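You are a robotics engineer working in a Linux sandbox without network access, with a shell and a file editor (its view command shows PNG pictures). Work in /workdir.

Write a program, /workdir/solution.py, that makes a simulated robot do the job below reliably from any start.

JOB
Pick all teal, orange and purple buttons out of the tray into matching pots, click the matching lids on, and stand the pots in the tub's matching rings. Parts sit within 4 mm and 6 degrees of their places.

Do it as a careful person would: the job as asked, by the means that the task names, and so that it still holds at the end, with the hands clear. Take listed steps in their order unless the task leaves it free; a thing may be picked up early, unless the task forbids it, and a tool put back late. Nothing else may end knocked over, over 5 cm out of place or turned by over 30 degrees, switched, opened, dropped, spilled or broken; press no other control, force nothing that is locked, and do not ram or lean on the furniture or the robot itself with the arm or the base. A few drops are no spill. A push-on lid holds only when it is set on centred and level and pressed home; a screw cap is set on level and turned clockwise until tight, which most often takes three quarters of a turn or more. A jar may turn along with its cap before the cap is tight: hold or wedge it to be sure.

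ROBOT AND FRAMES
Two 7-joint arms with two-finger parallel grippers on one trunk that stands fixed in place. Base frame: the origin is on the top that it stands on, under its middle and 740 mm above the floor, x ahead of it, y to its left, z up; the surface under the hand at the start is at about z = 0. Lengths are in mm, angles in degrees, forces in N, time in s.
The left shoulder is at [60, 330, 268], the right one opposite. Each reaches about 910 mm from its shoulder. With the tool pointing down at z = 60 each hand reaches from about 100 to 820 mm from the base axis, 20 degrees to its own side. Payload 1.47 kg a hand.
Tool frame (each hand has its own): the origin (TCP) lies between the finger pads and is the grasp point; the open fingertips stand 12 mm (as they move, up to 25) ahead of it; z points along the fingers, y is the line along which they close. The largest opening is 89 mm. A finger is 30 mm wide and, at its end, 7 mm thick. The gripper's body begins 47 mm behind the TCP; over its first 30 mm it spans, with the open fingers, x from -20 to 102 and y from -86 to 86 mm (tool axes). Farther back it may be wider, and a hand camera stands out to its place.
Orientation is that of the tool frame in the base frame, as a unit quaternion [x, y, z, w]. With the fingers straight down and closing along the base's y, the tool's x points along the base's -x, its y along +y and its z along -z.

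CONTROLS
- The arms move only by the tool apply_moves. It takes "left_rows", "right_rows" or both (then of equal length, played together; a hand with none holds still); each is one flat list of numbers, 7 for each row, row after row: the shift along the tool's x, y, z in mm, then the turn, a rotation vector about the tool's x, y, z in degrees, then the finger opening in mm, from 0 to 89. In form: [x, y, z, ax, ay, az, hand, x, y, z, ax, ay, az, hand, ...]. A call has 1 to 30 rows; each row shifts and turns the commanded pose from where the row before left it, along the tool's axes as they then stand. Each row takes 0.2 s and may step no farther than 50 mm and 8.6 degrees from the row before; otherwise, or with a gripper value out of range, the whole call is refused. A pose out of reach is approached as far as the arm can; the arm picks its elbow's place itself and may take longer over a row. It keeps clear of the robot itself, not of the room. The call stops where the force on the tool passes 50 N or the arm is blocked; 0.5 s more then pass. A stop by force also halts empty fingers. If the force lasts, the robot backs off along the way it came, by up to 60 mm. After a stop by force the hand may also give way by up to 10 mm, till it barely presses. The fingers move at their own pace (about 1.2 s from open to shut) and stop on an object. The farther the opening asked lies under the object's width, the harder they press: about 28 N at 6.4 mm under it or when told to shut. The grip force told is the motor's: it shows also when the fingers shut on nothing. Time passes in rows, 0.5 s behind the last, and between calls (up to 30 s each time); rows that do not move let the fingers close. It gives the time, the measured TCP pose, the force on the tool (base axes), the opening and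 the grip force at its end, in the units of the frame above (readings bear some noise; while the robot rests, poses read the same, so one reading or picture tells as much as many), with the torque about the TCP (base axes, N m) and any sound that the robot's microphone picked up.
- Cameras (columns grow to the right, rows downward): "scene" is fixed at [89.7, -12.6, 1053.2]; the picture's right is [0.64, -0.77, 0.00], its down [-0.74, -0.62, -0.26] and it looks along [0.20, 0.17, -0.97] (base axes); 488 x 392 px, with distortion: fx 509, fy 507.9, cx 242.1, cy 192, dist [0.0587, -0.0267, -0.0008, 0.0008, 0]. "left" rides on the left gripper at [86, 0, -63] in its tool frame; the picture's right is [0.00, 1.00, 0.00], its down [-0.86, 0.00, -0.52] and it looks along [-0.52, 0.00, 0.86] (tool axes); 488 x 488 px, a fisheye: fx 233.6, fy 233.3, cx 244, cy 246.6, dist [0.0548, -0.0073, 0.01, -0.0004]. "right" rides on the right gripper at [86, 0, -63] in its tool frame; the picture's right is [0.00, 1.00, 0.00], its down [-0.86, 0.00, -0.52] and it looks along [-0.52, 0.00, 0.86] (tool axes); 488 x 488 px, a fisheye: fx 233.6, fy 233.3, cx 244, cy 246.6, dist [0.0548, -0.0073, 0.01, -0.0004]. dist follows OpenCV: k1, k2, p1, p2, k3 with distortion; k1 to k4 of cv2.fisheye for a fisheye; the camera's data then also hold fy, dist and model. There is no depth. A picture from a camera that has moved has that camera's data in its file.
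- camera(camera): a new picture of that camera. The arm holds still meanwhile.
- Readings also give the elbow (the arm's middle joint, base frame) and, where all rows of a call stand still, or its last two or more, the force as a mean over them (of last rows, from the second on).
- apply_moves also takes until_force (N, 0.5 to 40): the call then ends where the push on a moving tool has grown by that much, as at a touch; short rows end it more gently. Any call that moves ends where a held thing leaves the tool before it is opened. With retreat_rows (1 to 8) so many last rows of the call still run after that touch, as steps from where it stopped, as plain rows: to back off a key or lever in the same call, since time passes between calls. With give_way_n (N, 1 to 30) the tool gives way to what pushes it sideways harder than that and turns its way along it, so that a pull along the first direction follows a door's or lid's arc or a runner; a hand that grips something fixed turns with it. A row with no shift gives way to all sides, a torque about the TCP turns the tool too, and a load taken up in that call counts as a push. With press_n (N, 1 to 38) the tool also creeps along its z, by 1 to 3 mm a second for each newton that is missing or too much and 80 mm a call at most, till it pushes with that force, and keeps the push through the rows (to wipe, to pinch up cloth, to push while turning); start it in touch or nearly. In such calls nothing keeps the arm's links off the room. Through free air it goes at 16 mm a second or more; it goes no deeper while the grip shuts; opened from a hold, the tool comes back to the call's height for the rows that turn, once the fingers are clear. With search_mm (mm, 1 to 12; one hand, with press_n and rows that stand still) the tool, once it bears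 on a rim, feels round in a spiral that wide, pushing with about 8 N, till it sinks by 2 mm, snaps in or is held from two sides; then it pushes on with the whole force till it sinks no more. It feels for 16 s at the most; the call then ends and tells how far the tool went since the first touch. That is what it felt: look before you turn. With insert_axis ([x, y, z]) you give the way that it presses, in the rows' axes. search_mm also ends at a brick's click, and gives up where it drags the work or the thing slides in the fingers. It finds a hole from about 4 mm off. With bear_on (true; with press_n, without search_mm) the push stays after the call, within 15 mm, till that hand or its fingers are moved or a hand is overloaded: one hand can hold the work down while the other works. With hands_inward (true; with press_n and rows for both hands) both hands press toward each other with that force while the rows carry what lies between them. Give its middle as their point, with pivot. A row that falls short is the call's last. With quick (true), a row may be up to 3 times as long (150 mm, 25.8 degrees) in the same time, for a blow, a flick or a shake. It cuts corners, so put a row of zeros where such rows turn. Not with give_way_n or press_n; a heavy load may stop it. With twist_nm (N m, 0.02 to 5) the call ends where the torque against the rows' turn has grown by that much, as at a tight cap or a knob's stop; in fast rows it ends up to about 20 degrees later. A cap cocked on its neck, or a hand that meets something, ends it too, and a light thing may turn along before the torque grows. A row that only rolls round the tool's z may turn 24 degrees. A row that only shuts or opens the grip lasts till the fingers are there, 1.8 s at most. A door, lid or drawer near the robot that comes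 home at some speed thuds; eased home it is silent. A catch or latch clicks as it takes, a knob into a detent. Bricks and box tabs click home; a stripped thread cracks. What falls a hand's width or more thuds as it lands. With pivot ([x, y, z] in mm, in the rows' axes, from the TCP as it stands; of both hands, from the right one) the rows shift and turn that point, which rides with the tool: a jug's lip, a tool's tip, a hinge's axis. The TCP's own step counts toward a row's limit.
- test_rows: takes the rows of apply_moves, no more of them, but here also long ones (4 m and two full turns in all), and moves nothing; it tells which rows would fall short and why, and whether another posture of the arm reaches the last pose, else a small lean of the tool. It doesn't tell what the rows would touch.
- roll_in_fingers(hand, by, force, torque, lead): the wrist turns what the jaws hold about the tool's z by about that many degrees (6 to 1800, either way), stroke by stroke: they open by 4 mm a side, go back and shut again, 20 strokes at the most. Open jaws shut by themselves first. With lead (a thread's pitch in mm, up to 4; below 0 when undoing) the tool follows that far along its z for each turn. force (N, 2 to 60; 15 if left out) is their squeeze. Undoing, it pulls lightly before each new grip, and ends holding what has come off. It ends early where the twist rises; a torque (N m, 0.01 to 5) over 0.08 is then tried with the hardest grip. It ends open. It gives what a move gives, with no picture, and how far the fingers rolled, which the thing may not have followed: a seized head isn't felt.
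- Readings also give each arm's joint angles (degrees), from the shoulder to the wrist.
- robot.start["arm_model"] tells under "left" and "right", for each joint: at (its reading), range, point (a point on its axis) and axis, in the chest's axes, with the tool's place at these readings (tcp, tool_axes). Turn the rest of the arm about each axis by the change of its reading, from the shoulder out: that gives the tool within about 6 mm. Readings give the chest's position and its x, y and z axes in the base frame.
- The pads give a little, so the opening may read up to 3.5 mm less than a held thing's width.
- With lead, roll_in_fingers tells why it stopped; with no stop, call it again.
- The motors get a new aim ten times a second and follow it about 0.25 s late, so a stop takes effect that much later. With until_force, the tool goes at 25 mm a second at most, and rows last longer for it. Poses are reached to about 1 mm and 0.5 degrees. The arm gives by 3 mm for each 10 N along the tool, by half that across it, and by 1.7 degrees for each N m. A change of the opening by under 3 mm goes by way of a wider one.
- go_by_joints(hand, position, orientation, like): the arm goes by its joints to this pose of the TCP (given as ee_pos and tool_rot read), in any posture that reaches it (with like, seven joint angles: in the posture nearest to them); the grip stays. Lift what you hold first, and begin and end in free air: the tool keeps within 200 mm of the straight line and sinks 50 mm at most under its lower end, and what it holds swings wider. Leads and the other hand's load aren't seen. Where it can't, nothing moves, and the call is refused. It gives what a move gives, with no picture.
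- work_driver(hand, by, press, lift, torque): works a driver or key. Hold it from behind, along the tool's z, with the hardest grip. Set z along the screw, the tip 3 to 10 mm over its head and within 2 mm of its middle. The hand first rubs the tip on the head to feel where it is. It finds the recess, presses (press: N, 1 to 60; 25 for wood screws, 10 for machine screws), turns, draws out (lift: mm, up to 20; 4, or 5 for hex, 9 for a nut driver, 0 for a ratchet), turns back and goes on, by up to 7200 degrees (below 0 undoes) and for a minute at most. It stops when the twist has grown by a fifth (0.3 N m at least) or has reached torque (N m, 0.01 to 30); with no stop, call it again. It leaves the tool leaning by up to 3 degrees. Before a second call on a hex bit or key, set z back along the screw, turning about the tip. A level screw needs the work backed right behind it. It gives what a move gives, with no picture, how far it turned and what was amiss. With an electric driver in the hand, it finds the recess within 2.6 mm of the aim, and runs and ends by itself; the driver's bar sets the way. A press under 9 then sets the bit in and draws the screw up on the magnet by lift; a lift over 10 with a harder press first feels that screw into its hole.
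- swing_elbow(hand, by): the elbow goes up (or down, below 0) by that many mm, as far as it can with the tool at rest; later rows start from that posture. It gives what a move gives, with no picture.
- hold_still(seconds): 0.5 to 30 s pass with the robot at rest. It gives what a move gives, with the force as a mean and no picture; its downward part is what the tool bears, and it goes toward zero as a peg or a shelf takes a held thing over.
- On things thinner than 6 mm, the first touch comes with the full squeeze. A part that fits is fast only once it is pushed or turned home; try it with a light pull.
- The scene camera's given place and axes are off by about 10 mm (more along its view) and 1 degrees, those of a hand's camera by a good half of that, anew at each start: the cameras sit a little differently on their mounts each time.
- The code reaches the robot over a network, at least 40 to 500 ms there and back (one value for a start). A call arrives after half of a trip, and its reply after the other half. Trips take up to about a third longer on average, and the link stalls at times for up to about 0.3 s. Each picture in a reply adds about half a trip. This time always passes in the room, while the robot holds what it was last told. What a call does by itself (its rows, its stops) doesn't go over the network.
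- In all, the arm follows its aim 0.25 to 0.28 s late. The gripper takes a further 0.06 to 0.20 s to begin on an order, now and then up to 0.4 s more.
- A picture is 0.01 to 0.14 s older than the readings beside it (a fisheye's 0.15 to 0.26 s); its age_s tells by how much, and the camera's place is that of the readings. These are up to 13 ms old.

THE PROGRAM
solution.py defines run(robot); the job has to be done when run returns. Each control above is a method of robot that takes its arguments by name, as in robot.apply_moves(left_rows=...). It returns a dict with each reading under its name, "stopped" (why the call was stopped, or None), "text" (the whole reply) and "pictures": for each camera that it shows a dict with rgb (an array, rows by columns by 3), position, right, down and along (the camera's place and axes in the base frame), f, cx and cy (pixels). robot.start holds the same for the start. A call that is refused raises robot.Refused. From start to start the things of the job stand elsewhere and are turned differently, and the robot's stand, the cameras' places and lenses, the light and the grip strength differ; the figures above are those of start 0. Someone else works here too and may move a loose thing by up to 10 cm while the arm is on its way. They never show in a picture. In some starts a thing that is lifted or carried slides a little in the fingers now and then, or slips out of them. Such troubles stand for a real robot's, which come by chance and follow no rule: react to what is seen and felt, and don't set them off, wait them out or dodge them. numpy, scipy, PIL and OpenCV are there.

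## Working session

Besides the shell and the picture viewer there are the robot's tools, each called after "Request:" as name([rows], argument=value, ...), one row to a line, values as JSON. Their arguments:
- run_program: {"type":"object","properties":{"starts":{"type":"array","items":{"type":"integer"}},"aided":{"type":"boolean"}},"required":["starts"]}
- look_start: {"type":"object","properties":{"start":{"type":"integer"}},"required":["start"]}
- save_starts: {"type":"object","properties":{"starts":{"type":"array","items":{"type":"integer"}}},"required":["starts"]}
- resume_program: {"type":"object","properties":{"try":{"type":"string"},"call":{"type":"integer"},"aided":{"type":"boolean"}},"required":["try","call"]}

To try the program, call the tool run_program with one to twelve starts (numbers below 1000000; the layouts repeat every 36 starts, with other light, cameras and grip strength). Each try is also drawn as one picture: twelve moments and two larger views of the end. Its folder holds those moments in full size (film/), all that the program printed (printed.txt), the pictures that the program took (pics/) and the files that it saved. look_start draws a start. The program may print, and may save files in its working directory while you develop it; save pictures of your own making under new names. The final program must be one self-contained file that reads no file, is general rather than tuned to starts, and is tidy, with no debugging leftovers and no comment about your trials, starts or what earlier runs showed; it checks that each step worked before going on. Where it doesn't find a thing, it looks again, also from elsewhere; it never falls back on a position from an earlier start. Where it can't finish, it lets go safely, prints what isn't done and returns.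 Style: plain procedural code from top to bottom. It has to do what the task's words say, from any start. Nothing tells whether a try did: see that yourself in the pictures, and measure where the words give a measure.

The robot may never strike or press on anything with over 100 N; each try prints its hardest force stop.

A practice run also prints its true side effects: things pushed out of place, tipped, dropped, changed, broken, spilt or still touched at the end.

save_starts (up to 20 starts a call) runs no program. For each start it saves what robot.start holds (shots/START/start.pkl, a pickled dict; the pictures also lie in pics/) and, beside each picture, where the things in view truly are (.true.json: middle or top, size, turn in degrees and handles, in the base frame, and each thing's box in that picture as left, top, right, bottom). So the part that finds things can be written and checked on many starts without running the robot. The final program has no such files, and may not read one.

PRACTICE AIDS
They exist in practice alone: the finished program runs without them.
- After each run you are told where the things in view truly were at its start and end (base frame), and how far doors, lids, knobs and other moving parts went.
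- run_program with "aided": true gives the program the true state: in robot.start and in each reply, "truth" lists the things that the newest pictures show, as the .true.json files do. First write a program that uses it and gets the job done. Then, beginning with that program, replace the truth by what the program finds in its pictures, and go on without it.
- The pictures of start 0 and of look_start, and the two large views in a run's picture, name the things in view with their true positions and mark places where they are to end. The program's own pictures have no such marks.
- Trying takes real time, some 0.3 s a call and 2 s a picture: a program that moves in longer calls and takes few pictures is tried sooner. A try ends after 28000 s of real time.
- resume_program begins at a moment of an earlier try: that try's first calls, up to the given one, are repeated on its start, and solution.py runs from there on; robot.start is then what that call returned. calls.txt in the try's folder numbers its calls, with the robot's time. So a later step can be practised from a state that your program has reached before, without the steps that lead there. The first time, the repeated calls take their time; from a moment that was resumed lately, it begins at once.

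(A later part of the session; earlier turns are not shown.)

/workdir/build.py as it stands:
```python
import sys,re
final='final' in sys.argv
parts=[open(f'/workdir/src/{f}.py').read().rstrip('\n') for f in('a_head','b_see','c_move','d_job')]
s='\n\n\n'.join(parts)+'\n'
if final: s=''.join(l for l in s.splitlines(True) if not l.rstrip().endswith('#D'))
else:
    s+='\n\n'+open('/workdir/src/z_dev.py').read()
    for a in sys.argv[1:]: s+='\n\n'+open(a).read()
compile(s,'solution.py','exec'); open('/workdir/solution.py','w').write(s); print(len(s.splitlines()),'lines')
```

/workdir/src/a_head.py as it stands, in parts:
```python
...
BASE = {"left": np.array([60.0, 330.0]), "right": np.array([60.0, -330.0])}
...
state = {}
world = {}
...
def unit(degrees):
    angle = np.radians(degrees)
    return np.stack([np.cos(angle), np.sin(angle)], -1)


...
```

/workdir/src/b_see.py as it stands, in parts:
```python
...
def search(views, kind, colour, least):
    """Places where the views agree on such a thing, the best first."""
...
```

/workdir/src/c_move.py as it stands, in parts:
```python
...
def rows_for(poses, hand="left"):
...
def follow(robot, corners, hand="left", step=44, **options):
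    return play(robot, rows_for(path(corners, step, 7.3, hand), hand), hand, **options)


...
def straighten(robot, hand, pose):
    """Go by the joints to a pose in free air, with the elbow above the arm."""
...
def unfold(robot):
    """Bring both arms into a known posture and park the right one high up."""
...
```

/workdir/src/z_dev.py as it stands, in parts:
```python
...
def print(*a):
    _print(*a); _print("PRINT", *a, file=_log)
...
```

Request:
run_program(starts=[52,62,43,50,46,37,60,67,42,47,68,63], aided=true)

```text
start 52: the program ran to its end; ended at 939 s after 963 calls; force stops 0; side effects: none; picture: runs/018_start52/film.png
truly, at the start (base frame, mm): order tub middle [445.0, 120.0, 12.0], turned -90.0 degrees; teal button pot middle [374.0, 305.0, 21.0], turned -93.0 degrees; teal coat button middle [315.0, 14.0, 11.0], turned 20.0 degrees; teal coat button middle [141.0, 106.0, 7.0], turned 112.0 degrees; teal coat button middle [372.0, -55.0, 7.0], turned -114.0 degrees; teal coat button middle [442.0, 280.0, 7.0], turned 97.0 degrees; orange button pot middle [475.0, 347.0, 21.0], turned -86.0 degrees; orange coat button middle [248.0, -45.0, 7.0], turned 12.0 degrees; orange coat button middle [123.0, 13.0, 7.0], turned -108.0 degrees; orange coat button middle [157.0, 153.0, 7.0], turned -94.0 degrees; orange coat button middle [148.0, 57.0, 7.0], turned -72.0 degrees; purple button pot middle [291.0, 330.0, 21.0], turned -64.0 degrees; purple coat button middle [157.0, 273.0, 7.0], turned -111.0 degrees; purple coat button middle [149.0, 319.0, 7.0], turned -124.0 degrees; purple coat button middle [340.0, 112.0, 11.0], turned 75.0 degrees; teal snap lid middle [286.0, -157.0, 5.0], turned -62.0 degrees
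truly, at the end (base frame, mm): order tub middle [445.0, 120.0, 12.0], turned -90.0 degrees; teal button pot middle [374.0, 305.0, 21.0], turned -93.0 degrees; teal coat button middle [364.0, 317.0, 10.0], turned -179.0 degrees; teal coat button middle [382.0, 310.0, 11.0], turned -47.0 degrees; teal coat button middle [380.0, 291.0, 11.0], turned -70.0 degrees; orange button pot middle [476.0, 347.0, 21.0], turned -86.0 degrees; orange coat button middle [484.0, 335.0, 10.0], turned 105.0 degrees; orange coat button middle [464.0, 356.0, 10.0], turned -148.0 degrees; orange coat button middle [487.0, 358.0, 12.0], turned -116.0 degrees; purple button pot middle [291.0, 330.0, 21.0], turned -64.0 degrees; purple coat button middle [288.0, 315.0, 10.0], turned 63.0 degrees; purple coat button middle [149.0, 319.0, 7.0], turned -124.0 degrees; purple coat button middle [284.0, 334.0, 10.0], turned 127.0 degrees; teal snap lid middle [286.0, -157.0, 5.0], turned -62.0 degrees; orange snap lid middle [447.0, -161.0, 5.0], turned 169.0 degrees; purple snap lid middle [438.0, -58.0, 5.0], turned -107.0 degrees
Looking again: there is no free way for the hand with the purple button
Looking again: there is no free way for the hand with the purple button
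Looking again: the fingers met something on their way to the purple button
Looking again: there is no free way for the hand with the purple button
Looking again: the fingers met something on their way to the purple button
Looking again: the fingers met something on their way to the purple button
Looking again: the fingers met something on their way to the purple button
Looking again: the fingers met something on their way to the purple button
Looking again: the fingers met something on their way to the purple button
Looking again: the fingers met something on their way to the purple button
Looking again: the fingers met something on their way to the purple button
Giving up: the fingers met something on their way to the purple button
Not done: a purple button lies loose; not all purple buttons were seen to go into their pot; the teal lid is not on; the orange lid is not on; the purple lid is not on; the teal pot is not in its ring; the orange pot is not in its ring; the purple pot is not in its ring

start 62: the program ran to its end; ended at 1222 s after 980 calls; force stops 0; side effects: none; picture: runs/018_start62/film.png
truly, at the start (base frame, mm): order tub middle [445.0, 120.0, 12.0], turned -90.0 degrees; teal button pot middle [370.0, 341.0, 21.0], turned -85.0 degrees; teal coat button middle [478.0, -46.0, 7.0], turned 46.0 degrees; teal coat button middle [229.0, 278.0, 7.0], turned -7.0 degrees; teal coat button middle [96.0, 135.0, 7.0], turned 79.0 degrees; teal coat button middle [374.0, -64.0, 7.0], turned -121.0 degrees; orange button pot middle [541.0, 289.0, 21.0], turned 99.0 degrees; orange coat button middle [336.0, 40.0, 11.0], turned -74.0 degrees; orange coat button middle [219.0, 329.0, 7.0], turned -89.0 degrees; orange coat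 button middle [373.0, -149.0, 7.0], turned 116.0 degrees; orange coat button middle [153.0, 324.0, 7.0], turned -167.0 degrees; purple button pot middle [288.0, 312.0, 21.0], turned -92.0 degrees; purple coat button middle [200.0, 156.0, 7.0], turned 12.0 degrees; purple coat button middle [191.0, -52.0, 7.0], turned -83.0 degrees; purple coat button middle [236.0, -119.0, 7.0], turned -26.0 degrees; teal snap lid middle [285.0, -58.0, 5.0], turned 89.0 degrees
truly, at the end (base frame, mm): order tub middle [445.0, 120.0, 12.0], turned -90.0 degrees; teal button pot middle [370.0, 341.0, 21.0], turned -85.0 degrees; teal coat button middle [380.0, 349.0, 10.0], turned 117.0 degrees; teal coat button middle [358.0, 333.0, 10.0], turned 135.0 degrees; teal coat button middle [385.0, 338.0, 22.0], turned -65.0 degrees; orange button pot middle [480.0, 290.0, 21.0], turned 78.0 degrees; orange coat button middle [471.0, 302.0, 10.0], turned 124.0 degrees; orange coat button middle [473.0, 279.0, 10.0], turned 131.0 degrees; orange coat button middle [495.0, 287.0, 10.0], turned -113.0 degrees; orange coat button middle [153.0, 324.0, 7.0], turned -167.0 degrees; purple button pot middle [288.0, 312.0, 21.0], turned -92.0 degrees; purple coat button middle [209.0, 158.0, 7.0], turned 16.0 degrees; teal snap lid middle [285.0, -58.0, 5.0], turned 89.0 degrees; orange snap lid middle [307.0, -169.0, 5.0], turned 167.0 degrees; purple snap lid middle [466.0, -146.0, 5.0], turned -58.0 degrees; pink coat button middle [258.0, 206.0, 11.0], turned 90.0 degrees
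Looking again: the fingers missed the teal button
Looking again: there is no free way for the hand with the orange button
Looking again: there is no free way for the hand with the purple button
Looking again: the fingers missed the purple button
Looking again: there is no free way for the hand with the orange button
Looking again: the fingers missed the purple button
Looking again: there is no free way for the hand with the orange button
Looking again: the fingers missed the purple button
Looking again: there is no free way for the hand with the orange button
Looking again: the fingers missed the purple button
Looking again: there is no free way for the hand with the orange button
Giving up: the fingers missed the purple button
Not done: a orange button lies loose; a purple button lies loose; not all orange buttons were seen to go into their pot; not all purple buttons were seen to go into their pot; the teal lid is not on; the orange lid is not on; the purple lid is not on; the teal pot is not in its ring; the orange pot is not in its ring; the purple pot is not in its ring

start 43: the program ran to its end; ended at 1442 s after 1281 calls; force stops 0; side effects: none; picture: runs/018_start43/film.png
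truly, at the start (base frame, mm): order tub middle [457.0, 36.0, 12.0], turned -91.0 degrees; teal button pot middle [370.0, 210.0, 21.0], turned -90.0 degrees; teal coat button middle [273.0, 213.0, 7.0], turned 120.0 degrees; teal coat button middle [136.0, 197.0, 7.0], turned 136.0 degrees; teal coat button middle [167.0, -85.0, 7.0], turned 112.0 degrees; teal coat button middle [345.0, 123.0, 11.0], turned 12.0 degrees; orange button pot middle [461.0, 211.0, 21.0], turned -93.0 degrees; orange coat button middle [249.0, 253.0, 7.0], turned 105.0 degrees; orange coat button middle [347.0, -5.0, 11.0], turned -178.0 degrees; orange coat button middle [172.0, 18.0, 7.0], turned -4.0 degrees; orange coat button middle [487.0, 303.0, 7.0], turned -23.0 degrees; purple button pot middle [555.0, 313.0, 21.0], turned 86.0 degrees; purple coat button middle [119.0, -51.0, 7.0], turned -145.0 degrees; purple coat button middle [302.0, 166.0, 7.0], turned 46.0 degrees; purple coat button middle [187.0, 195.0, 7.0], turned -120.0 degrees; teal snap lid middle [225.0, -176.0, 5.0], turned 100.0 degrees
truly, at the end (base frame, mm): order tub middle [461.0, 47.0, 12.0], turned -97.0 degrees; teal button pot middle [469.0, 121.0, 24.0], turned -93.0 degrees; orange button pot middle [462.0, 47.0, 24.0], turned -24.0 degrees; purple button pot middle [451.0, -27.0, 24.0], turned 62.0 degrees; teal snap lid middle [469.0, 121.0, 43.0], turned 137.0 degrees; orange snap lid middle [462.0, 47.0, 43.0], turned -136.0 degrees; purple snap lid middle [451.0, -27.0, 43.0], turned -119.0 degrees; black coat button middle [332.0, 64.0, 11.0], turned 90.0 degrees; leaflet middle [622.0, -7.0, 133.0], turned -90.0 degrees; black coat button middle [288.0, 19.0, 11.0], turned 90.0 degrees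; picking tray middle [290.0, 20.0, 8.0], turned -90.0 degrees; pink coat button middle [289.0, -25.0, 11.0], turned 90.0 degrees; pink coat button middle [249.0, 106.0, 11.0], turned 90.0 degrees; small orange button middle [373.0, 316.0, 14.0], turned 90.0 degrees; large orange button middle [317.0, 316.0, 14.0], turned 90.0 degrees; button block middle [345.0, 345.0, 6.0], turned -90.0 degrees
Looking again: there is no free way for the hand with the teal button
Looking again: there is no free way for the hand with the teal button
Looking again: the orange pot is not where it was
Looking again: the orange pot does not sit in its ring
Looking again: the orange ring is not where it was
Looking again: the orange ring is not where it was
Looking again: the orange pot is not where it was
Looking again: the orange ring is not where it was
While setting down: something stands where the load was to be set down
Looking again: the orange pot is not where it was
Looking again: the orange ring is not where it was
Looking again: the orange ring is not where it was
Looking again: the orange ring is not where it was
Looking again: the orange pot does not sit in its ring
Looking again: the orange pot is not where it was
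Giving up: the orange pot is not where it was
Not done: the orange pot is not in its ring

start 50: the program ran to its end; ended at 1028 s after 943 calls; force stops 0; side effects: none; picture: runs/018_start50/film.png
truly, at the start (base frame, mm): order tub middle [460.0, 131.0, 12.0], turned -91.0 degrees; teal button pot middle [366.0, 326.0, 21.0], turned -89.0 degrees; teal coat button middle [308.0, 339.0, 7.0], turned -33.0 degrees; teal coat button middle [409.0, -171.0, 7.0], turned -47.0 degrees; teal coat button middle [331.0, 210.0, 11.0], turned 90.0 degrees; teal coat button middle [174.0, 334.0, 7.0], turned -67.0 degrees; orange button pot middle [447.0, 328.0, 21.0], turned -20.0 degrees; orange coat button middle [442.0, -24.0, 7.0], turned -57.0 degrees; orange coat button middle [169.0, -70.0, 7.0], turned 156.0 degrees; orange coat button middle [242.0, 110.0, 11.0], turned 140.0 degrees; orange coat button middle [147.0, 180.0, 7.0], turned 157.0 degrees; purple button pot middle [246.0, 315.0, 21.0], turned -101.0 degrees; purple coat button middle [309.0, -42.0, 7.0], turned -58.0 degrees; purple coat button middle [336.0, 8.0, 11.0], turned 84.0 degrees; purple coat button middle [240.0, -60.0, 7.0], turned 119.0 degrees; teal snap lid middle [319.0, -211.0, 5.0], turned -106.0 degrees
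truly, at the end (base frame, mm): order tub middle [460.0, 131.0, 12.0], turned -91.0 degrees; teal button pot middle [365.0, 327.0, 21.0], turned -89.0 degrees; teal coat button middle [379.0, 316.0, 12.0], turned -151.0 degrees; teal coat button middle [360.0, 312.0, 10.0], turned -111.0 degrees; teal coat button middle [354.0, 339.0, 12.0], turned -95.0 degrees; teal coat button middle [174.0, 334.0, 7.0], turned -67.0 degrees; orange button pot middle [447.0, 328.0, 21.0], turned -20.0 degrees; orange coat button middle [444.0, 344.0, 10.0], turned 180.0 degrees; purple button pot middle [286.0, 314.0, 21.0], turned -100.0 degrees; purple coat button middle [276.0, 328.0, 12.0], turned 10.0 degrees; purple coat button middle [335.0, 2.0, 11.0], turned 75.0 degrees; purple coat button middle [296.0, 303.0, 10.0], turned -144.0 degrees; teal snap lid middle [319.0, -211.0, 5.0], turned -106.0 degrees; orange snap lid middle [370.0, -70.0, 5.0], turned 90.0 degrees; purple snap lid middle [499.0, -187.0, 5.0], turned -104.0 degrees; pink coat button middle [289.0, 70.0, 11.0], turned 90.0 degrees
Looking again: the fingers met something on their way to the teal button
Looking again: the fingers missed the orange button
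Looking again: there is no free way for the hand with the purple button
Looking again: there is no free way for the hand with the teal button
Looking again: the fingers met something on their way to the teal button
Looking again: there is no free way for the hand with the purple button
Looking again: there is no free way for the hand with the teal button
Looking again: the fingers missed the purple button
Looking again: there is no free way for the hand with the teal button
Looking again: the fingers missed the purple button
Looking again: there is no free way for the hand with the teal button
Giving up: the fingers missed the purple button
Not done: a teal button lies loose; a purple button lies loose; not all teal buttons were seen to go into their pot; not all purple buttons were seen to go into their pot; the teal lid is not on; the orange lid is not on; the purple lid is not on; the teal pot is not in its ring; the orange pot is not in its ring; the purple pot is not in its ring

start 46: the program ran to its end; ended at 868 s after 708 calls; force stops 0; side effects: none; picture: runs/018_start46/film.png
truly, at the start (base frame, mm): order tub middle [450.0, 138.0, 12.0], turned -84.0 degrees; teal button pot middle [370.0, 314.0, 21.0], turned -103.0 degrees; teal coat button middle [185.0, 346.0, 7.0], turned 82.0 degrees; teal coat button middle [155.0, 267.0, 7.0], turned -103.0 degrees; teal coat button middle [260.0, -84.0, 7.0], turned 4.0 degrees; teal coat button middle [159.0, -21.0, 7.0], turned 159.0 degrees; orange button pot middle [456.0, 343.0, 21.0], turned -58.0 degrees; orange coat button middle [112.0, 170.0, 7.0], turned -19.0 degrees; orange coat button middle [268.0, -121.0, 7.0], turned 3.0 degrees; orange coat button middle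 [209.0, 271.0, 7.0], turned 138.0 degrees; orange coat button middle [164.0, 155.0, 7.0], turned -162.0 degrees; purple button pot middle [274.0, 292.0, 21.0], turned -101.0 degrees; purple coat button middle [475.0, -152.0, 7.0], turned 3.0 degrees; purple coat button middle [224.0, 164.0, 11.0], turned -152.0 degrees; purple coat button middle [347.0, 205.0, 11.0], turned -80.0 degrees; teal snap lid middle [348.0, -201.0, 5.0], turned 169.0 degrees
truly, at the end (base frame, mm): order tub middle [450.0, 138.0, 12.0], turned -84.0 degrees; teal button pot middle [356.0, 315.0, 21.0], turned -104.0 degrees; teal coat button middle [359.0, 300.0, 10.0], turned 14.0 degrees; teal coat button middle [367.0, 317.0, 10.0], turned -39.0 degrees; teal coat button middle [354.0, 332.0, 12.0], turned -10.0 degrees; teal coat button middle [348.0, 318.0, 12.0], turned -152.0 degrees; orange button pot middle [458.0, 343.0, 21.0], turned -59.0 degrees; purple button pot middle [289.0, 294.0, 21.0], turned -130.0 degrees; teal snap lid middle [164.0, 128.0, 5.0], turned -150.0 degrees; orange snap lid middle [458.0, 343.0, 40.0], turned 139.0 degrees; purple snap lid middle [289.0, 294.0, 40.0], turned 105.0 degrees; medium teal button middle [261.0, 474.0, 14.0], turned 90.0 degrees; large black button middle [317.0, 474.0, 14.0], turned 90.0 degrees; small teal button middle [261.0, 416.0, 14.0], turned 90.0 degrees; large orange button middle [317.0, 416.0, 14.0], turned 90.0 degrees; small black button middle [373.0, 474.0, 14.0], turned 90.0 degrees
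Looking again: the load slipped from the fingers
Looking again: the orange lid is not where it was
Looking again: the teal lid did not click on
While setting down: something stands where the load was to be set down
Looking again: the teal lid did not click on
Giving up: a pot, a lid or the tub is not to be seen
Not done: the teal lid is not on; the orange lid is not on; the teal pot is not in its ring; the orange pot is not in its ring; the purple pot is not in its ring

start 37: the program ran to its end; ended at 1090 s after 763 calls; force stops 0; side effects: none; picture: runs/018_start37/film.png
truly, at the start (base frame, mm): order tub middle [445.0, 120.0, 12.0], turned -90.0 degrees; teal button pot middle [376.0, 338.0, 21.0], turned -107.0 degrees; teal coat button middle [137.0, 153.0, 7.0], turned 76.0 degrees; teal coat button middle [258.0, -177.0, 7.0], turned -39.0 degrees; teal coat button middle [586.0, 367.0, 7.0], turned 144.0 degrees; teal coat button middle [151.0, -19.0, 7.0], turned -127.0 degrees; orange button pot middle [484.0, 315.0, 21.0], turned -178.0 degrees; orange coat button middle [276.0, 9.0, 11.0], turned -16.0 degrees; orange coat button middle [208.0, -14.0, 7.0], turned -112.0 degrees; orange coat button middle [291.0, -100.0, 7.0], turned -106.0 degrees; orange coat button middle [267.0, 340.0, 7.0], turned 66.0 degrees; purple button pot middle [113.0, 224.0, 21.0], turned -142.0 degrees; purple coat button middle [258.0, 175.0, 11.0], turned -179.0 degrees; purple coat button middle [250.0, 283.0, 7.0], turned 128.0 degrees; purple coat button middle [283.0, -35.0, 7.0], turned -28.0 degrees; teal snap lid middle [362.0, -218.0, 5.0], turned -112.0 degrees
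truly, at the end (base frame, mm): order tub middle [445.0, 120.0, 12.0], turned -90.0 degrees; teal button pot middle [376.0, 338.0, 21.0], turned -108.0 degrees; teal coat button middle [363.0, 338.0, 10.0], turned 121.0 degrees; teal coat button middle [389.0, 331.0, 13.0], turned -175.0 degrees; teal coat button middle [586.0, 367.0, 7.0], turned 144.0 degrees; teal coat button middle [387.0, 348.0, 11.0], turned 56.0 degrees; orange button pot middle [485.0, 316.0, 21.0], turned -178.0 degrees; orange coat button middle [276.0, 9.0, 11.0], turned -16.0 degrees; orange coat button middle [475.0, 304.0, 13.0], turned -25.0 degrees; orange coat button middle [496.0, 306.0, 13.0], turned 120.0 degrees; orange coat button middle [483.0, 331.0, 10.0], turned -142.0 degrees; purple button pot middle [162.0, 128.0, 21.0], turned -161.0 degrees; purple coat button middle [174.0, 136.0, 10.0], turned 159.0 degrees; purple coat button middle [162.0, 122.0, 10.0], turned 10.0 degrees; purple coat button middle [156.0, 140.0, 13.0], turned -81.0 degrees; teal snap lid middle [362.0, -218.0, 5.0], turned -112.0 degrees
Looking again: there is no free way for the hand with the teal button
Looking again: there is no free way for the hand with the teal button
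Looking again: there is no free way for the hand with the orange button
Looking again: there is no free way for the hand with the teal button
Looking again: there is no free way for the hand with the teal button
Looking again: there is no free way for the hand with the orange button
Looking again: there is no free way for the hand with the teal button
Looking again: there is no free way for the hand with the orange button
Looking again: there is no free way for the hand with the teal button
Looking again: there is no free way for the hand with the orange button
Looking again: there is no free way for the hand with the teal button
Giving up: there is no free way for the hand with the orange button
Not done: a teal button lies loose; a orange button lies loose; not all teal buttons were seen to go into their pot; not all orange buttons were seen to go into their pot; the teal lid is not on; the orange lid is not on; the purple lid is not on; the teal pot is not in its ring; the orange pot is not in its ring; the purple pot is not in its ring

start 60: the program ran to its end; ended at 728 s after 433 calls; force stops 0; side effects: none; picture: runs/018_start60/film.png
truly, at the start (base frame, mm): order tub middle [395.0, 220.0, 12.0], turned -90.0 degrees; teal button pot middle [317.0, 396.0, 21.0], turned 145.0 degrees; teal coat button middle [378.0, 65.0, 7.0], turned 155.0 degrees; teal coat button middle [175.0, 139.0, 11.0], turned -40.0 degrees; teal coat button middle [113.0, 179.0, 7.0], turned 78.0 degrees; teal coat button middle [245.0, 269.0, 11.0], turned 73.0 degrees; orange button pot middle [407.0, 453.0, 21.0], turned 91.0 degrees; orange coat button middle [307.0, 29.0, 7.0], turned -140.0 degrees; orange coat button middle [248.0,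 388.0, 7.0], turned -124.0 degrees; orange coat button middle [102.0, 68.0, 7.0], turned -27.0 degrees; orange coat button middle [219.0, 435.0, 7.0], turned 144.0 degrees; purple button pot middle [140.0, 423.0, 21.0], turned -102.0 degrees; purple coat button middle [146.0, -22.0, 7.0], turned 127.0 degrees; purple coat button middle [438.0, 63.0, 7.0], turned -16.0 degrees; purple coat button middle [51.0, 215.0, 7.0], turned 43.0 degrees; teal snap lid middle [221.0, 40.0, 5.0], turned 94.0 degrees
truly, at the end (base frame, mm): order tub middle [395.0, 220.0, 12.0], turned -90.0 degrees; teal button pot middle [396.0, 294.0, 24.0], turned 125.0 degrees; orange button pot middle [395.0, 220.0, 24.0], turned 54.0 degrees; purple button pot middle [396.0, 147.0, 24.0], turned -90.0 degrees; teal snap lid middle [396.0, 294.0, 43.0], turned 149.0 degrees; orange snap lid middle [395.0, 220.0, 43.0], turned -49.0 degrees; purple snap lid middle [396.0, 147.0, 43.0], turned -14.0 degrees; large orange button middle [267.0, 516.0, 14.0], turned 90.0 degrees; small teal button middle [211.0, 516.0, 14.0], turned 90.0 degrees; small orange button middle [323.0, 516.0, 14.0], turned 90.0 degrees; large black button middle [267.0, 574.0, 14.0], turned 90.0 degrees; medium teal button middle [211.0, 574.0, 14.0], turned 90.0 degrees; button block middle [295.0, 545.0, 6.0], turned -90.0 degrees; small black button middle [323.0, 574.0, 14.0], turned 90.0 degrees; small pink button middle [379.0, 574.0, 14.0], turned 90.0 degrees; pink coat button middle [198.0, 307.0, 11.0], turned 90.0 degrees
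Done.

start 67: the program ran to its end; ended at 1708 s after 1347 calls; force stops 0; side effects: none; picture: runs/018_start67/film.png
truly, at the start (base frame, mm): order tub middle [437.0, 124.0, 12.0], turned -89.0 degrees; teal button pot middle [382.0, 340.0, 21.0], turned -98.0 degrees; teal coat button middle [164.0, -73.0, 7.0], turned 52.0 degrees; teal coat button middle [500.0, -176.0, 7.0], turned -67.0 degrees; teal coat button middle [269.0, 256.0, 7.0], turned -67.0 degrees; teal coat button middle [228.0, -128.0, 7.0], turned 88.0 degrees; orange button pot middle [502.0, 375.0, 21.0], turned 10.0 degrees; orange coat button middle [97.0, 243.0, 7.0], turned 145.0 degrees; orange coat button middle [356.0, 78.0, 11.0], turned -42.0 degrees; orange coat button middle [285.0, -173.0, 7.0], turned -40.0 degrees; orange coat button middle [151.0, 249.0, 7.0], turned 80.0 degrees; purple button pot middle [290.0, 317.0, 21.0], turned -107.0 degrees; purple coat button middle [192.0, 232.0, 7.0], turned 123.0 degrees; purple coat button middle [275.0, 20.0, 11.0], turned 172.0 degrees; purple coat button middle [143.0, 110.0, 7.0], turned 139.0 degrees; teal snap lid middle [373.0, -68.0, 5.0], turned -79.0 degrees
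truly, at the end (base frame, mm): order tub middle [441.0, 129.0, 12.0], turned -91.0 degrees; teal button pot middle [442.0, 202.0, 24.0], turned -118.0 degrees; orange button pot middle [441.0, 128.0, 24.0], turned -36.0 degrees; purple button pot middle [438.0, 54.0, 24.0], turned 168.0 degrees; teal snap lid middle [442.0, 202.0, 43.0], turned -45.0 degrees; orange snap lid middle [441.0, 128.0, 43.0], turned -13.0 degrees; purple snap lid middle [438.0, 54.0, 43.0], turned 120.0 degrees; medium teal button middle [261.0, 474.0, 14.0], turned 90.0 degrees; small teal button middle [261.0, 416.0, 14.0], turned 90.0 degrees; large black button middle [317.0, 474.0, 14.0], turned 90.0 degrees; large orange button middle [317.0, 416.0, 14.0], turned 90.0 degrees; button block middle [345.0, 445.0, 6.0], turned -90.0 degrees; small black button middle [373.0, 474.0, 14.0], turned 90.0 degrees; small orange button middle [373.0, 416.0, 14.0], turned 90.0 degrees; small pink button middle [429.0, 474.0, 14.0], turned 90.0 degrees; empty shade card middle [335.0, 650.0, 7.0], turned -90.0 degrees
Looking again: the fingers met something on their way to the orange button
Looking again: the teal lid did not click on
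Looking again: the purple pot does not sit in its ring
Looking again: the purple ring is not where it was
While setting down: something stands where the load was to be set down
Looking again: the purple ring is not where it was
Looking again: the purple ring is not where it was
Looking again: the purple ring is not where it was
Looking again: the purple ring is not where it was
Looking again: the purple ring is not where it was
Looking again: the purple ring is not where it was
Looking again: the purple ring is not where it was
Looking again: the purple ring is not where it was
Looking again: the purple ring is not where it was
Done.

start 42: the program ran to its end; ended at 796 s after 543 calls; force stops 0; side effects: none; picture: runs/018_start42/film.png
truly, at the start (base frame, mm): order tub middle [445.0, 120.0, 12.0], turned -90.0 degrees; teal button pot middle [361.0, 326.0, 21.0], turned -100.0 degrees; teal coat button middle [291.0, 167.0, 11.0], turned 136.0 degrees; teal coat button middle [179.0, 159.0, 7.0], turned -8.0 degrees; teal coat button middle [154.0, 275.0, 7.0], turned 124.0 degrees; teal coat button middle [439.0, -133.0, 7.0], turned 85.0 degrees; orange button pot middle [450.0, 341.0, 21.0], turned 167.0 degrees; orange coat button middle [305.0, 367.0, 7.0], turned 91.0 degrees; orange coat button middle [362.0, -67.0, 7.0], turned 97.0 degrees; orange coat button middle [214.0, 276.0, 7.0], turned 5.0 degrees; orange coat button middle [235.0, 38.0, 11.0], turned -96.0 degrees; purple button pot middle [93.0, 115.0, 21.0], turned 92.0 degrees; purple coat button middle [170.0, 201.0, 7.0], turned 48.0 degrees; purple coat button middle [344.0, 18.0, 11.0], turned -53.0 degrees; purple coat button middle [342.0, -170.0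, 7.0], turned -174.0 degrees; teal snap lid middle [289.0, -60.0, 5.0], turned 76.0 degrees
truly, at the end (base frame, mm): order tub middle [445.0, 120.0, 12.0], turned -90.0 degrees; teal button pot middle [445.0, 193.0, 24.0], turned -118.0 degrees; teal coat button middle [430.0, 196.0, 13.0], turned -21.0 degrees; orange button pot middle [445.0, 121.0, 24.0], turned 146.0 degrees; purple button pot middle [445.0, 45.0, 24.0], turned 136.0 degrees; teal snap lid middle [445.0, 193.0, 43.0], turned 137.0 degrees; orange snap lid middle [445.0, 121.0, 43.0], turned 158.0 degrees; purple snap lid middle [445.0, 45.0, 43.0], turned 107.0 degrees; medium teal button middle [261.0, 474.0, 14.0], turned 90.0 degrees; small teal button middle [261.0, 416.0, 14.0], turned 90.0 degrees; large black button middle [317.0, 474.0, 14.0], turned 90.0 degrees; large orange button middle [317.0, 416.0, 14.0], turned 90.0 degrees; button block middle [345.0, 445.0, 6.0], turned -90.0 degrees; small black button middle [373.0, 474.0, 14.0], turned 90.0 degrees; small orange button middle [373.0, 416.0, 14.0], turned 90.0 degrees; small pink button middle [429.0, 474.0, 14.0], turned 90.0 degrees
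Looking again: the fingers missed the teal button
Done.

start 47: the program ran to its end; ended at 955 s after 776 calls; force stops 0; side effects: none; picture: runs/018_start47/film.png
truly, at the start (base frame, mm): order tub middle [453.0, 5.0, 12.0], turned -88.0 degrees; teal button pot middle [388.0, 207.0, 21.0], turned -87.0 degrees; teal coat button middle [351.0, 21.0, 11.0], turned 116.0 degrees; teal coat button middle [509.0, -292.0, 7.0], turned 162.0 degrees; teal coat button middle [504.0, 286.0, 7.0], turned -68.0 degrees; teal coat button middle [172.0, 31.0, 7.0], turned 169.0 degrees; orange button pot middle [470.0, 201.0, 21.0], turned 84.0 degrees; orange coat button middle [146.0, -96.0, 7.0], turned -24.0 degrees; orange coat button middle [116.0, 198.0, 7.0], turned -38.0 degrees; orange coat button middle [201.0, -147.0, 7.0], turned -3.0 degrees; orange coat button middle [160.0, 143.0, 7.0], turned 80.0 degrees; purple button pot middle [273.0, 210.0, 21.0], turned -83.0 degrees; purple coat button middle [200.0, 130.0, 7.0], turned 131.0 degrees; purple coat button middle [162.0, -205.0, 7.0], turned -10.0 degrees; purple coat button middle [224.0, -68.0, 11.0], turned 55.0 degrees; teal snap lid middle [271.0, -172.0, 5.0], turned 58.0 degrees
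truly, at the end (base frame, mm): order tub middle [453.0, 5.0, 12.0], turned -88.0 degrees; teal button pot middle [388.0, 208.0, 21.0], turned -87.0 degrees; teal coat button middle [398.0, 220.0, 24.0], turned 173.0 degrees; teal coat button middle [393.0, 216.0, 10.0], turned -167.0 degrees; teal coat button middle [385.0, 191.0, 12.0], turned 18.0 degrees; teal coat button middle [375.0, 209.0, 10.0], turned -10.0 degrees; orange button pot middle [470.0, 201.0, 21.0], turned 84.0 degrees; orange coat button middle [467.0, 217.0, 12.0], turned 40.0 degrees; orange coat button middle [483.0, 207.0, 10.0], turned 97.0 degrees; orange coat button middle [468.0, 187.0, 10.0], turned 36.0 degrees; purple button pot middle [273.0, 210.0, 21.0], turned -83.0 degrees; purple coat button middle [202.0, 131.0, 7.0], turned 138.0 degrees; purple coat button middle [268.0, 214.0, 10.0], turned 42.0 degrees; purple coat button middle [267.0, 196.0, 10.0], turned -130.0 degrees; teal snap lid middle [271.0, -172.0, 5.0], turned 58.0 degrees; orange snap lid middle [360.0, -178.0, 5.0], turned 91.0 degrees
Looking again: there is no free way for the hand with the purple button
Looking again: there is no free way for the hand with the purple button
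Looking again: there is no free way for the hand with the purple button
Looking again: the fingers missed the purple button
Looking again: there is no free way for the hand with the purple button
Looking again: there is no free way for the hand with the purple button
Looking again: there is no free way for the hand with the purple button
Looking again: there is no free way for the hand with the purple button
Looking again: there is no free way for the hand with the purple button
Looking again: there is no free way for the hand with the purple button
Looking again: there is no free way for the hand with the purple button
Giving up: there is no free way for the hand with the purple button
Not done: a purple button lies loose; not all purple buttons were seen to go into their pot; the teal lid is not on; the orange lid is not on; the purple lid is not on; the teal pot is not in its ring; the orange pot is not in its ring; the purple pot is not in its ring

start 68: the program ran to its end; ended at 947 s after 652 calls; force stops 0; side effects: none; picture: runs/018_start68/film.png
truly, at the start (base frame, mm): order tub middle [453.0, 1.0, 12.0], turned -88.0 degrees; teal button pot middle [588.0, 291.0, 21.0], turned 145.0 degrees; teal coat button middle [229.0, 14.0, 11.0], turned -16.0 degrees; teal coat button middle [328.0, -284.0, 7.0], turned -79.0 degrees; teal coat button middle [255.0, 162.0, 7.0], turned -112.0 degrees; teal coat button middle [387.0, -162.0, 7.0], turned 24.0 degrees; orange button pot middle [337.0, 234.0, 21.0], turned 98.0 degrees; orange coat button middle [115.0, 82.0, 7.0], turned -126.0 degrees; orange coat button middle [217.0, 203.0, 7.0], turned -147.0 degrees; orange coat button middle [347.0, -71.0, 11.0], turned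 -40.0 degrees; orange coat button middle [354.0, -212.0, 7.0], turned 16.0 degrees; purple button pot middle [106.0, 151.0, 21.0], turned 174.0 degrees; purple coat button middle [253.0, 251.0, 7.0], turned 146.0 degrees; purple coat button middle [175.0, -137.0, 7.0], turned -14.0 degrees; purple coat button middle [271.0, -184.0, 7.0], turned -107.0 degrees; teal snap lid middle [407.0, -328.0, 5.0], turned -159.0 degrees
truly, at the end (base frame, mm): order tub middle [453.0, 1.0, 12.0], turned -88.0 degrees; teal button pot middle [451.0, 76.0, 24.0], turned 75.0 degrees; orange button pot middle [452.0, 1.0, 24.0], turned 85.0 degrees; purple button pot middle [455.0, -73.0, 24.0], turned -77.0 degrees; teal snap lid middle [451.0, 76.0, 43.0], turned 141.0 degrees; orange snap lid middle [452.0, 1.0, 43.0], turned -141.0 degrees; purple snap lid middle [455.0, -73.0, 43.0], turned -51.0 degrees; medium teal button middle [261.0, 374.0, 14.0], turned 90.0 degrees; empty shade card middle [335.0, 550.0, 7.0], turned -90.0 degrees; large black button middle [317.0, 374.0, 14.0], turned 90.0 degrees; small teal button middle [261.0, 316.0, 14.0], turned 90.0 degrees; small black button middle [373.0, 374.0, 14.0], turned 90.0 degrees; button block middle [345.0, 345.0, 6.0], turned -90.0 degrees; large orange button middle [317.0, 316.0, 14.0], turned 90.0 degrees; small orange button middle [373.0, 316.0, 14.0], turned 90.0 degrees; small pink button middle [429.0, 374.0, 14.0], turned 90.0 degrees
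Looking again: the fingers missed the teal button
Looking again: the teal pot is not where it was
Looking again: the teal pot is not where it was
Done.

start 63: the program ran to its end; ended at 804 s after 766 calls; force stops 0; side effects: none; picture: runs/018_start63/film.png
truly, at the start (base frame, mm): order tub middle [441.0, 162.0, 12.0], turned -90.0 degrees; teal button pot middle [371.0, 382.0, 21.0], turned -80.0 degrees; teal coat button middle [100.0, 108.0, 7.0], turned -77.0 degrees; teal coat button middle [287.0, 215.0, 11.0], turned -174.0 degrees; teal coat button middle [228.0, 308.0, 7.0], turned -58.0 degrees; teal coat button middle [160.0, 276.0, 7.0], turned 58.0 degrees; orange button pot middle [467.0, 377.0, 21.0], turned -103.0 degrees; orange coat button middle [164.0, 153.0, 7.0], turned 124.0 degrees; orange coat button middle [414.0, 312.0, 7.0], turned -83.0 degrees; orange coat button middle [105.0, 152.0, 7.0], turned 129.0 degrees; orange coat button middle [294.0, 72.0, 11.0], turned 117.0 degrees; purple button pot middle [220.0, 364.0, 21.0], turned 102.0 degrees; purple coat button middle [163.0, 226.0, 7.0], turned 90.0 degrees; purple coat button middle [286.0, 407.0, 7.0], turned 96.0 degrees; purple coat button middle [349.0, 308.0, 7.0], turned -109.0 degrees; teal snap lid middle [193.0, -23.0, 5.0], turned 68.0 degrees
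truly, at the end (base frame, mm): order tub middle [441.0, 162.0, 12.0], turned -90.0 degrees; teal button pot middle [371.0, 382.0, 21.0], turned -80.0 degrees; teal coat button middle [371.0, 370.0, 12.0], turned -74.0 degrees; teal coat button middle [369.0, 396.0, 12.0], turned -100.0 degrees; teal coat button middle [228.0, 308.0, 7.0], turned -58.0 degrees; teal coat button middle [384.0, 385.0, 10.0], turned 116.0 degrees; orange button pot middle [467.0, 378.0, 21.0], turned -103.0 degrees; orange coat button middle [475.0, 392.0, 12.0], turned -31.0 degrees; orange coat button middle [482.0, 374.0, 13.0], turned -58.0 degrees; purple button pot middle [220.0, 364.0, 21.0], turned 102.0 degrees; purple coat button middle [163.0, 226.0, 7.0], turned 90.0 degrees; purple coat button middle [286.0, 407.0, 7.0], turned 96.0 degrees; purple coat button middle [349.0, 308.0, 7.0], turned -109.0 degrees; teal snap lid middle [193.0, -23.0, 5.0], turned 68.0 degrees; orange snap lid middle [281.0, -21.0, 5.0], turned 98.0 degrees; purple snap lid middle [422.0, -27.0, 5.0], turned -39.0 degrees
Looking again: there is no free way for the hand with the teal button
Looking again: the purple pot is not where it was
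Looking again: the purple pot is not where it was
Looking again: the purple pot is not where it was
Looking again: there is no free way for the hand with the teal button
Looking again: the purple pot is not where it was
Looking again: the purple pot is not where it was
Looking again: the purple pot is not where it was
Looking again: there is no free way for the hand with the teal button
Looking again: the purple pot is not where it was
Looking again: the purple pot is not where it was
Giving up: the purple pot is not where it was
Not done: a teal button lies loose; a purple button lies loose; a purple button lies loose; a purple button lies loose; not all teal buttons were seen to go into their pot; not all purple buttons were seen to go into their pot; the teal lid is not on; the orange lid is not on; the purple lid is not on; the teal pot is not in its ring; the orange pot is not in its ring; the purple pot is not in its ring
```

```bash
cd /workdir; for s in 37 47 62 50; do echo "== $s"; grep -m1 " tray " runs/018_start$s/log.txt | cut -c1-90; done; echo; grep -h "thing orange button" runs/018_start37/log.txt | grep "27[5-8]" | head -3; grep -h "thing purple button" runs/018_start47/log.txt | grep "\[\(19\|20\)" | head -4; grep -B9 -m2 "missed the purple" runs/018_start62/log.txt | tail -10 | sed "s/  */ /g; s/{'until_force': \([0-9]\)}/uf\1/; s/, / /g" | cut -c1-150;  grep -B8 -m1 "missed the purple" runs/018_start50/log.txt | sed "s/  */ /g; s/{'until_force': \([0-9]\)}/uf\1/; s/, / /g" | cut -c1-150; grep -h "over" runs/018_start50/log.txt | tail -2; for s in 50 42 68 62; do grep -B3 -m1 "missed the \(orange\|teal\)" runs/018_start$s/log.txt | head -3| sed "s/  */ /g; s/{'until_force': \([0-9]\)}/uf\1/; s/, / /g" | cut -c1-70; done
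```

```text
== 37
74 tray [290.5 119. ] (np.float32(0.09440563), np.float64(0.0))
== 47
61 tray [289.  20.] (np.float32(0.0904219), np.float64(0.0))
== 62
64 tray [290.5 120.5] (np.float32(0.09359753), np.float64(0.0))
== 50
61 tray [290.5 120.5] (np.float32(0.09170703), np.float64(0.0))

74    thing orange button [276.   7.] 0.96 err [ 0.3 -1.9]
148    thing orange button [276.   8.] 0.98 err [ 0.4 -1.2]
271    thing orange button [276.   7.] 0.97 err [ 0.4 -1.9]
61    thing purple button [201. 129.] 0.92 err [ 1.1 -0.7]
371    thing purple button [201. 129.] 0.90 err [ 1.  -0.8]
429    thing purple button [201. 129.] 0.94 err [ 1.  -0.6]
485    thing purple button [201. 129.] 0.93 err [ 1.4 -0.8]
725 . l joints [237.1 492.3 201.2 -85.9 -0.2] w 88.7 Fz 0.1 [-19 -50 -19 159 -16 70 -112] 
729 . l 12 [207.8 157.5 94.6 269.8 -0.0] w 32.0 Fz 0.1 [26 -43 28 173 25 49 -59] 
729 over [208. 156. 26. -90. 0.] twist -41.0 room 2.8 margin 16.0
729 locate pic 121 purple button fit 1.00 share 0.71 shift [0.6 1. ] ERR prior [ 1. -2.1] best [-0.5 -0.1] found [ 1.6 -1. ] z 7.0 tilt 0
733 . l 6 uf4 [206.0 155.1 46.1 269.8 0.1] w 32.0 Fz 0.9 [27 -29 32 176 29 32 -59] 
735 . l 9 uf3 [208.0 153.4 28.6 269.4 0.2] w 32.0 Fz 1.2 [26 -21 33 176 29 25 -59] stopped in row 9 (left hand): the force on the tool changed by as m
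741 . l 1 [207.9 153.7 29.3 269.4 -0.0] w 21.3 Fz 3.0 [26 -22 33 175 29 25 -59] 
742 . l 1 [207.8 153.7 29.2 269.4 -0.0] w 32.7 Fz 0.3 [26 -22 33 175 29 25 -59] 
745 . l 6 [210.5 154.3 129.7 269.4 0.2] w 32.7 Fz -0.2 [26 -48 25 169 22 57 -58] 
PRINT Looking again: the fingers missed the purple button
745 . l 16 [333.7 3.3 102.2 0.8 -0.0] w 31.9 Fz 0.3 [-55 -11 105 135 16 42 38] 
745 over [332. 3. 30. 1. 0.] twist 51.0 room 0.8 margin 100.0
745 locate pic 152 purple button fit 1.00 share 1.00 shift [-0.3 0.2] ERR prior [0.3 1.1] best [-0.6 1.3] found [-0. 1.3] z 11.0 tilt 0
749 . l 7 uf4 [332.1 4.0 48.0 0.3 0.0] w 31.9 Fz 0.1 [-69 -21 120 136 31 36 27] 
751 . l 9 uf3 [332.0 2.2 30.6 0.3 0.0] w 31.9 Fz 0.6 [-72 -24 124 136 36 34 24] 
757 . l 1 [332.0 2.1 30.7 0.3 0.1] w 21.4 Fz -0.4 [-72 -24 124 136 36 34 24] 
759 . l 1 [331.8 2.2 30.6 0.6 0.1] w 32.4 Fz -0.3 [-72 -24 124 136 36 34 24] 
760 . l 5 [331.9 1.8 129.2 0.6 0.1] w 32.4 Fz 0.2 [-39 -5 89 134 6 45 45] 
PRINT Looking again: the fingers missed the purple button
879 over [334.   0.  30.   0.   0.] twist 50.0 room 4.1 margin 101.0
1013 over [335.   1.  30.  -0.   0.] twist 50.0 room 3.4 margin 101.0
225 . l 1 [147.3 179.1 28.0 -70.4 -10.1] w 2.8 Fz -0.7 [60 -26 1 179 -
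226 . l 1 [147.3 179.2 28.0 -70.4 -10.1] w 31.8 Fz 0.4 [60 -26 1 179 -
228 . l 7 [151.3 167.1 129.4 -70.4 -9.8] w 31.8 Fz -0.2 [62 -46 0 169 
131 . l 1 [439.3 -134.0 26.0 209.5 -0.1] w 2.7 Fz -0.2 [43 40 8 95 -8 
132 . l 1 [439.3 -134.0 25.9 209.5 -0.1] w 32.0 Fz 0.4 [43 40 8 95 -8 
134 . l 6 [438.2 -133.0 131.1 209.4 0.0] w 32.0 Fz 0.6 [41 30 10 92 -6
129 . l 1 [325.8 -284.7 25.9 3.8 0.3] w 3.1 Fz 0.7 [53 55 21 70 -20 57
130 . l 1 [325.8 -284.7 25.9 3.8 0.3] w 32.3 Fz -0.1 [53 55 21 70 -20 
132 . l 6 [326.0 -285.5 130.4 3.8 0.5] w 32.3 Fz -0.1 [53 47 22 65 -17
94 . l 1 [94.5 135.8 28.7 150.7 10.3] w 3.8 Fz -0.3 [73 -22 2 177 15 3
96 . l 1 [94.5 135.8 28.7 150.7 10.3] w 32.4 Fz -0.5 [73 -22 2 177 15 
98 . l 7 [106.1 129.2 129.8 150.7 10.0] w 32.4 Fz -0.1 [67 -43 3 168 9
```

```bash
cd /workdir && cat > f.sh <<'E'
sed "s/  */ /g; s/{'until_force': \([0-9]\)}/uf\1/; s/, / /g; s/stopped in row \([0-9]*\) (left hand): the force on the tool changed.*/TOUCH\1/; s/\.0\b//g" | cut -c1-${1:-150}
E
chmod +x f.sh; grep "thing teal button" runs/018_start42/log.txt | sed -n 1,8p | ./f.sh 50 | tr '\n' ';'; echo; grep -B7 -m1 "met something" runs/018_start52/log.txt | ./f.sh; grep -B7 -m1 "met something" runs/018_start50/log.txt | ./f.sh;  grep -B7 -m1 "met something" runs/018_start67/log.txt | ./f.sh; for s in 52 62 50 63 37 43; do echo $s $(grep -c refused runs/018_start$s/log.txt); grep -m2 refused runs/018_start$s/log.txt | ./f.sh 330; done
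```

```text
70 thing teal button [179. 158.] 1.00 err [ 0.3 -0;70 thing teal button [ 439. -133.] 1.00 err [0.1 0;70 thing teal button [154. 275.] 0.99 err [ 0.5 -0;70 thing teal button [290. 167.] 0.98 err [-0.6 -0;194 thing teal button [ 392. -214.] 1.00 err [0.2 ;194 thing teal button [155. 274.] 0.99 err [ 0.7 -;194 thing teal button [290. 167.] 0.98 err [-0.6 -;
400 over [155. 317. 30. -17. -35.] twist -9 room 4.6 margin 34
400 locate pic 76 purple button fit 1.00 share 0.71 shift [0. 0.6] ERR prior [0.4 0.4] best [-0.6 0.6] found [0.5 1.1] z 7 tilt 0
402 . l 7 uf4 [169.5 311.4 72.8 -17.5 -35.2] w 32.1 Fz -0.2 [-20 -28 38 168 13 70 -16] ["left hand out of reach approached as far as the arm can: row 
403 . l 11 uf4 [169.7 311.4 73 -17.5 -35.2] w 32.1 Fz 0.3 [-20 -28 38 168 13 70 -16] ["left hand out of reach approached as far as the arm can: row 4 
404 . l 11 uf4 [169.7 311.4 73 -17.5 -35.2] w 32.1 Fz -0.1 [-20 -28 38 168 13 70 -16] ["left hand out of reach approached as far as the arm can: row 1
409 . l 20 uf3 [169.7 311.4 73 -17.5 -35.2] w 32.1 Fz 0.6 [-20 -28 38 168 13 70 -16] 
410 . l 5 [169.7 311.4 73 -17.5 -35.2] w 32.1 Fz 0.4 [-20 -28 38 168 13 70 -16] ["left hand out of reach approached as far as the arm can: row 1 (row 
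PRINT Looking again: the fingers met something on their way to the purple button
105 over [ 177. 341. 30. -108. 40.] twist -114 room 7 margin 25
105 locate pic 19 teal button fit 1.00 share 0.85 shift [0. 1.4] ERR prior [ 0.2 -0.7] best [0.2 0.3] found [0.2 0.7] z 7 tilt 0
108 . l 7 uf4 [176.9 345.7 52.4 251.9 40] w 32.6 Fz 0 [0 -26 -50 173 -1 60 -147] ["left hand out of reach approached as far as the arm can: row 6 (row
109 . l 3 uf4 [176.9 345.7 52.4 251.9 40] w 32.6 Fz -0.5 [0 -26 -50 173 -1 60 -147] 
111 . l 3 uf4 [176.9 345.7 52.4 251.9 40] w 32.6 Fz -0.1 [0 -26 -50 173 -1 60 -147] 
114 . l 11 uf3 [176.5 344.7 46.6 252 39.5] w 32.6 Fz 0.5 [0 -25 -50 173 0 58 -148] 
115 . l 6 [189.3 383 115.5 251.5 39.8] w 32.6 Fz -0.2 [-4 -34 -46 163 -3 77 -144] 
PRINT Looking again: the fingers met something on their way to the teal button
194 over [ 98. 238. 30. -68. -35.] twist 0 room 9.4 margin 39
194 locate pic 31 orange button fit 0.97 share 0.68 shift [-3.1 -0.5] ERR prior [-0.3 0.9] best [-2.3 0.2] found [-3.4 0.4] z 7 tilt 0
197 . l 7 uf4 [99.7 238 53.5 -67.4 -35.1] w 31.8 Fz -0.3 [32 -25 39 171 16 66 -14] ["left hand out of reach approached as far as the arm can: row 6 (r
198 . l 3 uf4 [99.8 237.9 53.6 -67.4 -35.1] w 31.8 Fz -0.2 [32 -25 39 171 16 66 -14] ["left hand out of reach approached as far as the arm can: row 1 
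199 . l 4 uf4 [99.8 237.9 53.6 -67.4 -35.1] w 31.8 Fz 0.6 [32 -25 39 171 16 66 -14] 
202 . l 11 uf3 [99.6 237.8 52.6 -67.4 -35.1] w 31.8 Fz -0.5 [32 -25 39 171 16 65 -14] 
203 . l 6 [99.7 237.8 52.6 -67.4 -35.1] w 31.8 Fz 0.4 [32 -25 39 171 16 65 -14] ["left hand out of reach approached as far as the arm can: row 1 (row 
PRINT Looking again: the fingers met something on their way to the orange button
52 107
262 refused [[182 308 91 -18 -35]] left hand would fall short: row 7 8 9 10 (row 7: the arm would meet the robot's body; short by 29 mm and 0 degrees; no clear posture reaches the last pose from here)
262 refused [[182 308 115 -18 -35] [182 308 91 -18 -35]] left hand would fall short: row 9 10 11 12 (row 9: the arm would meet the robot's body; short by 29 mm and 0 degrees; no clear posture reaches the last pose from here)
62 158
297 refused [[171 286 88 115 40]] left hand would fall short: row 7 8 9 10 (row 7: the arm would meet the robot's body; short by 45 mm and 0 degrees; no clear posture reaches the last pose from here)
297 refused [[171 286 116 115 40] [171 286 88 115 40]] left hand would fall short: row 9 10 11 12 (row 9: the arm would meet the robot's body; short by 45 mm and 0 degrees; no clear posture reaches the last pose from here)
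50 130
102 refused [[180 373 88 -98 40]] left hand would fall short: row 5 6 7 8 (row 5: the arm would meet the robot's body; short by 11 mm and 0 degrees; no clear posture reaches the last pose from here; it does with the tool turned by [-9 10 -7] degrees about the base axes)
102 refused [[180 373 116 -98 40] [180 373 88 -98 40]] left hand would fall short: row 7 8 9 10 (row 7: the arm would meet the robot's body; short by 11 mm and 0 degrees; no clear posture reaches the last pose from here; it does with the tool turned by [-9 10 -7] degrees about the base axes)
63 2
50 refused [[187 285 94 -159 30]] left hand would fall short: row 7 8 9 10 (row 7: the arm would meet the robot's body; short by 35 mm and 0 degrees; no clear posture reaches the last pose from here)
50 refused [[187 285 238 -159 30] [187 285 94 -159 30]] left hand would fall short: row 10 11 12 13 (row 10: the arm would meet the robot's body; short by 40 mm and 0 degrees; no clear posture reaches the last pose from here)
37 0
43 0
```

```bash
cd /workdir && cat > tmp/x1.py <<'E'
def run(robot):
    import re
    state.update(robot.start, opening=89, heard="")
    world.update(mount={}, things=[], held=None, fixed=[])
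    unfold(robot)
    for phi in (0,-50,-100,50):
        p=np.r_[BASE['left']+260*unit(phi),240,phi,0]
        follow(robot,[p]); straighten(robot,'left',p)
        for op in ((32,10) if phi==0 else (32,)):
          state['opening']=op
          for lean,tws in ((-35,(0,20,-20,40)),(-30,(0,20,-20,40,60)),(-25,(0,20)),(-20,(0,20)),(30,(150,120,-150)),(45,(150,120,-150)),(60,(150,-150))):
            if phi and lean not in(-30,45): continue
            o=''
            for tw in tws:
                cos,sin=unit(lean); z=1.2+25*cos+15*abs(sin)
                rs=np.arange(150,69,-3)
                P=[np.r_[BASE['left']+230*unit(phi),140,phi+tw/2,lean/2],np.r_[BASE['left']+190*unit(phi),z+20,phi+tw,lean]]+[np.r_[BASE['left']+r*unit(phi),z,phi+tw,lean] for r in rs]
                t=robot.test_rows(left_rows=rows_for(np.array(P)).ravel().tolist())['text']
                m=re.search(r'short: row (\d+)[^(]*\(row \d+: ([^;]*)',t)
                o+=' tw%d:%s'%(tw,'all' if not m else '%s%s'%(rs[int(m[1])-4] if int(m[1])>3 else '>150','B' if 'body' in m[2] else '('+m[2][:22]+')'))
            print(phi,op,'lean',lean,o)
        state['opening']=89
E
python3 build.py tmp/x1.py
```

```text
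1258 lines
```

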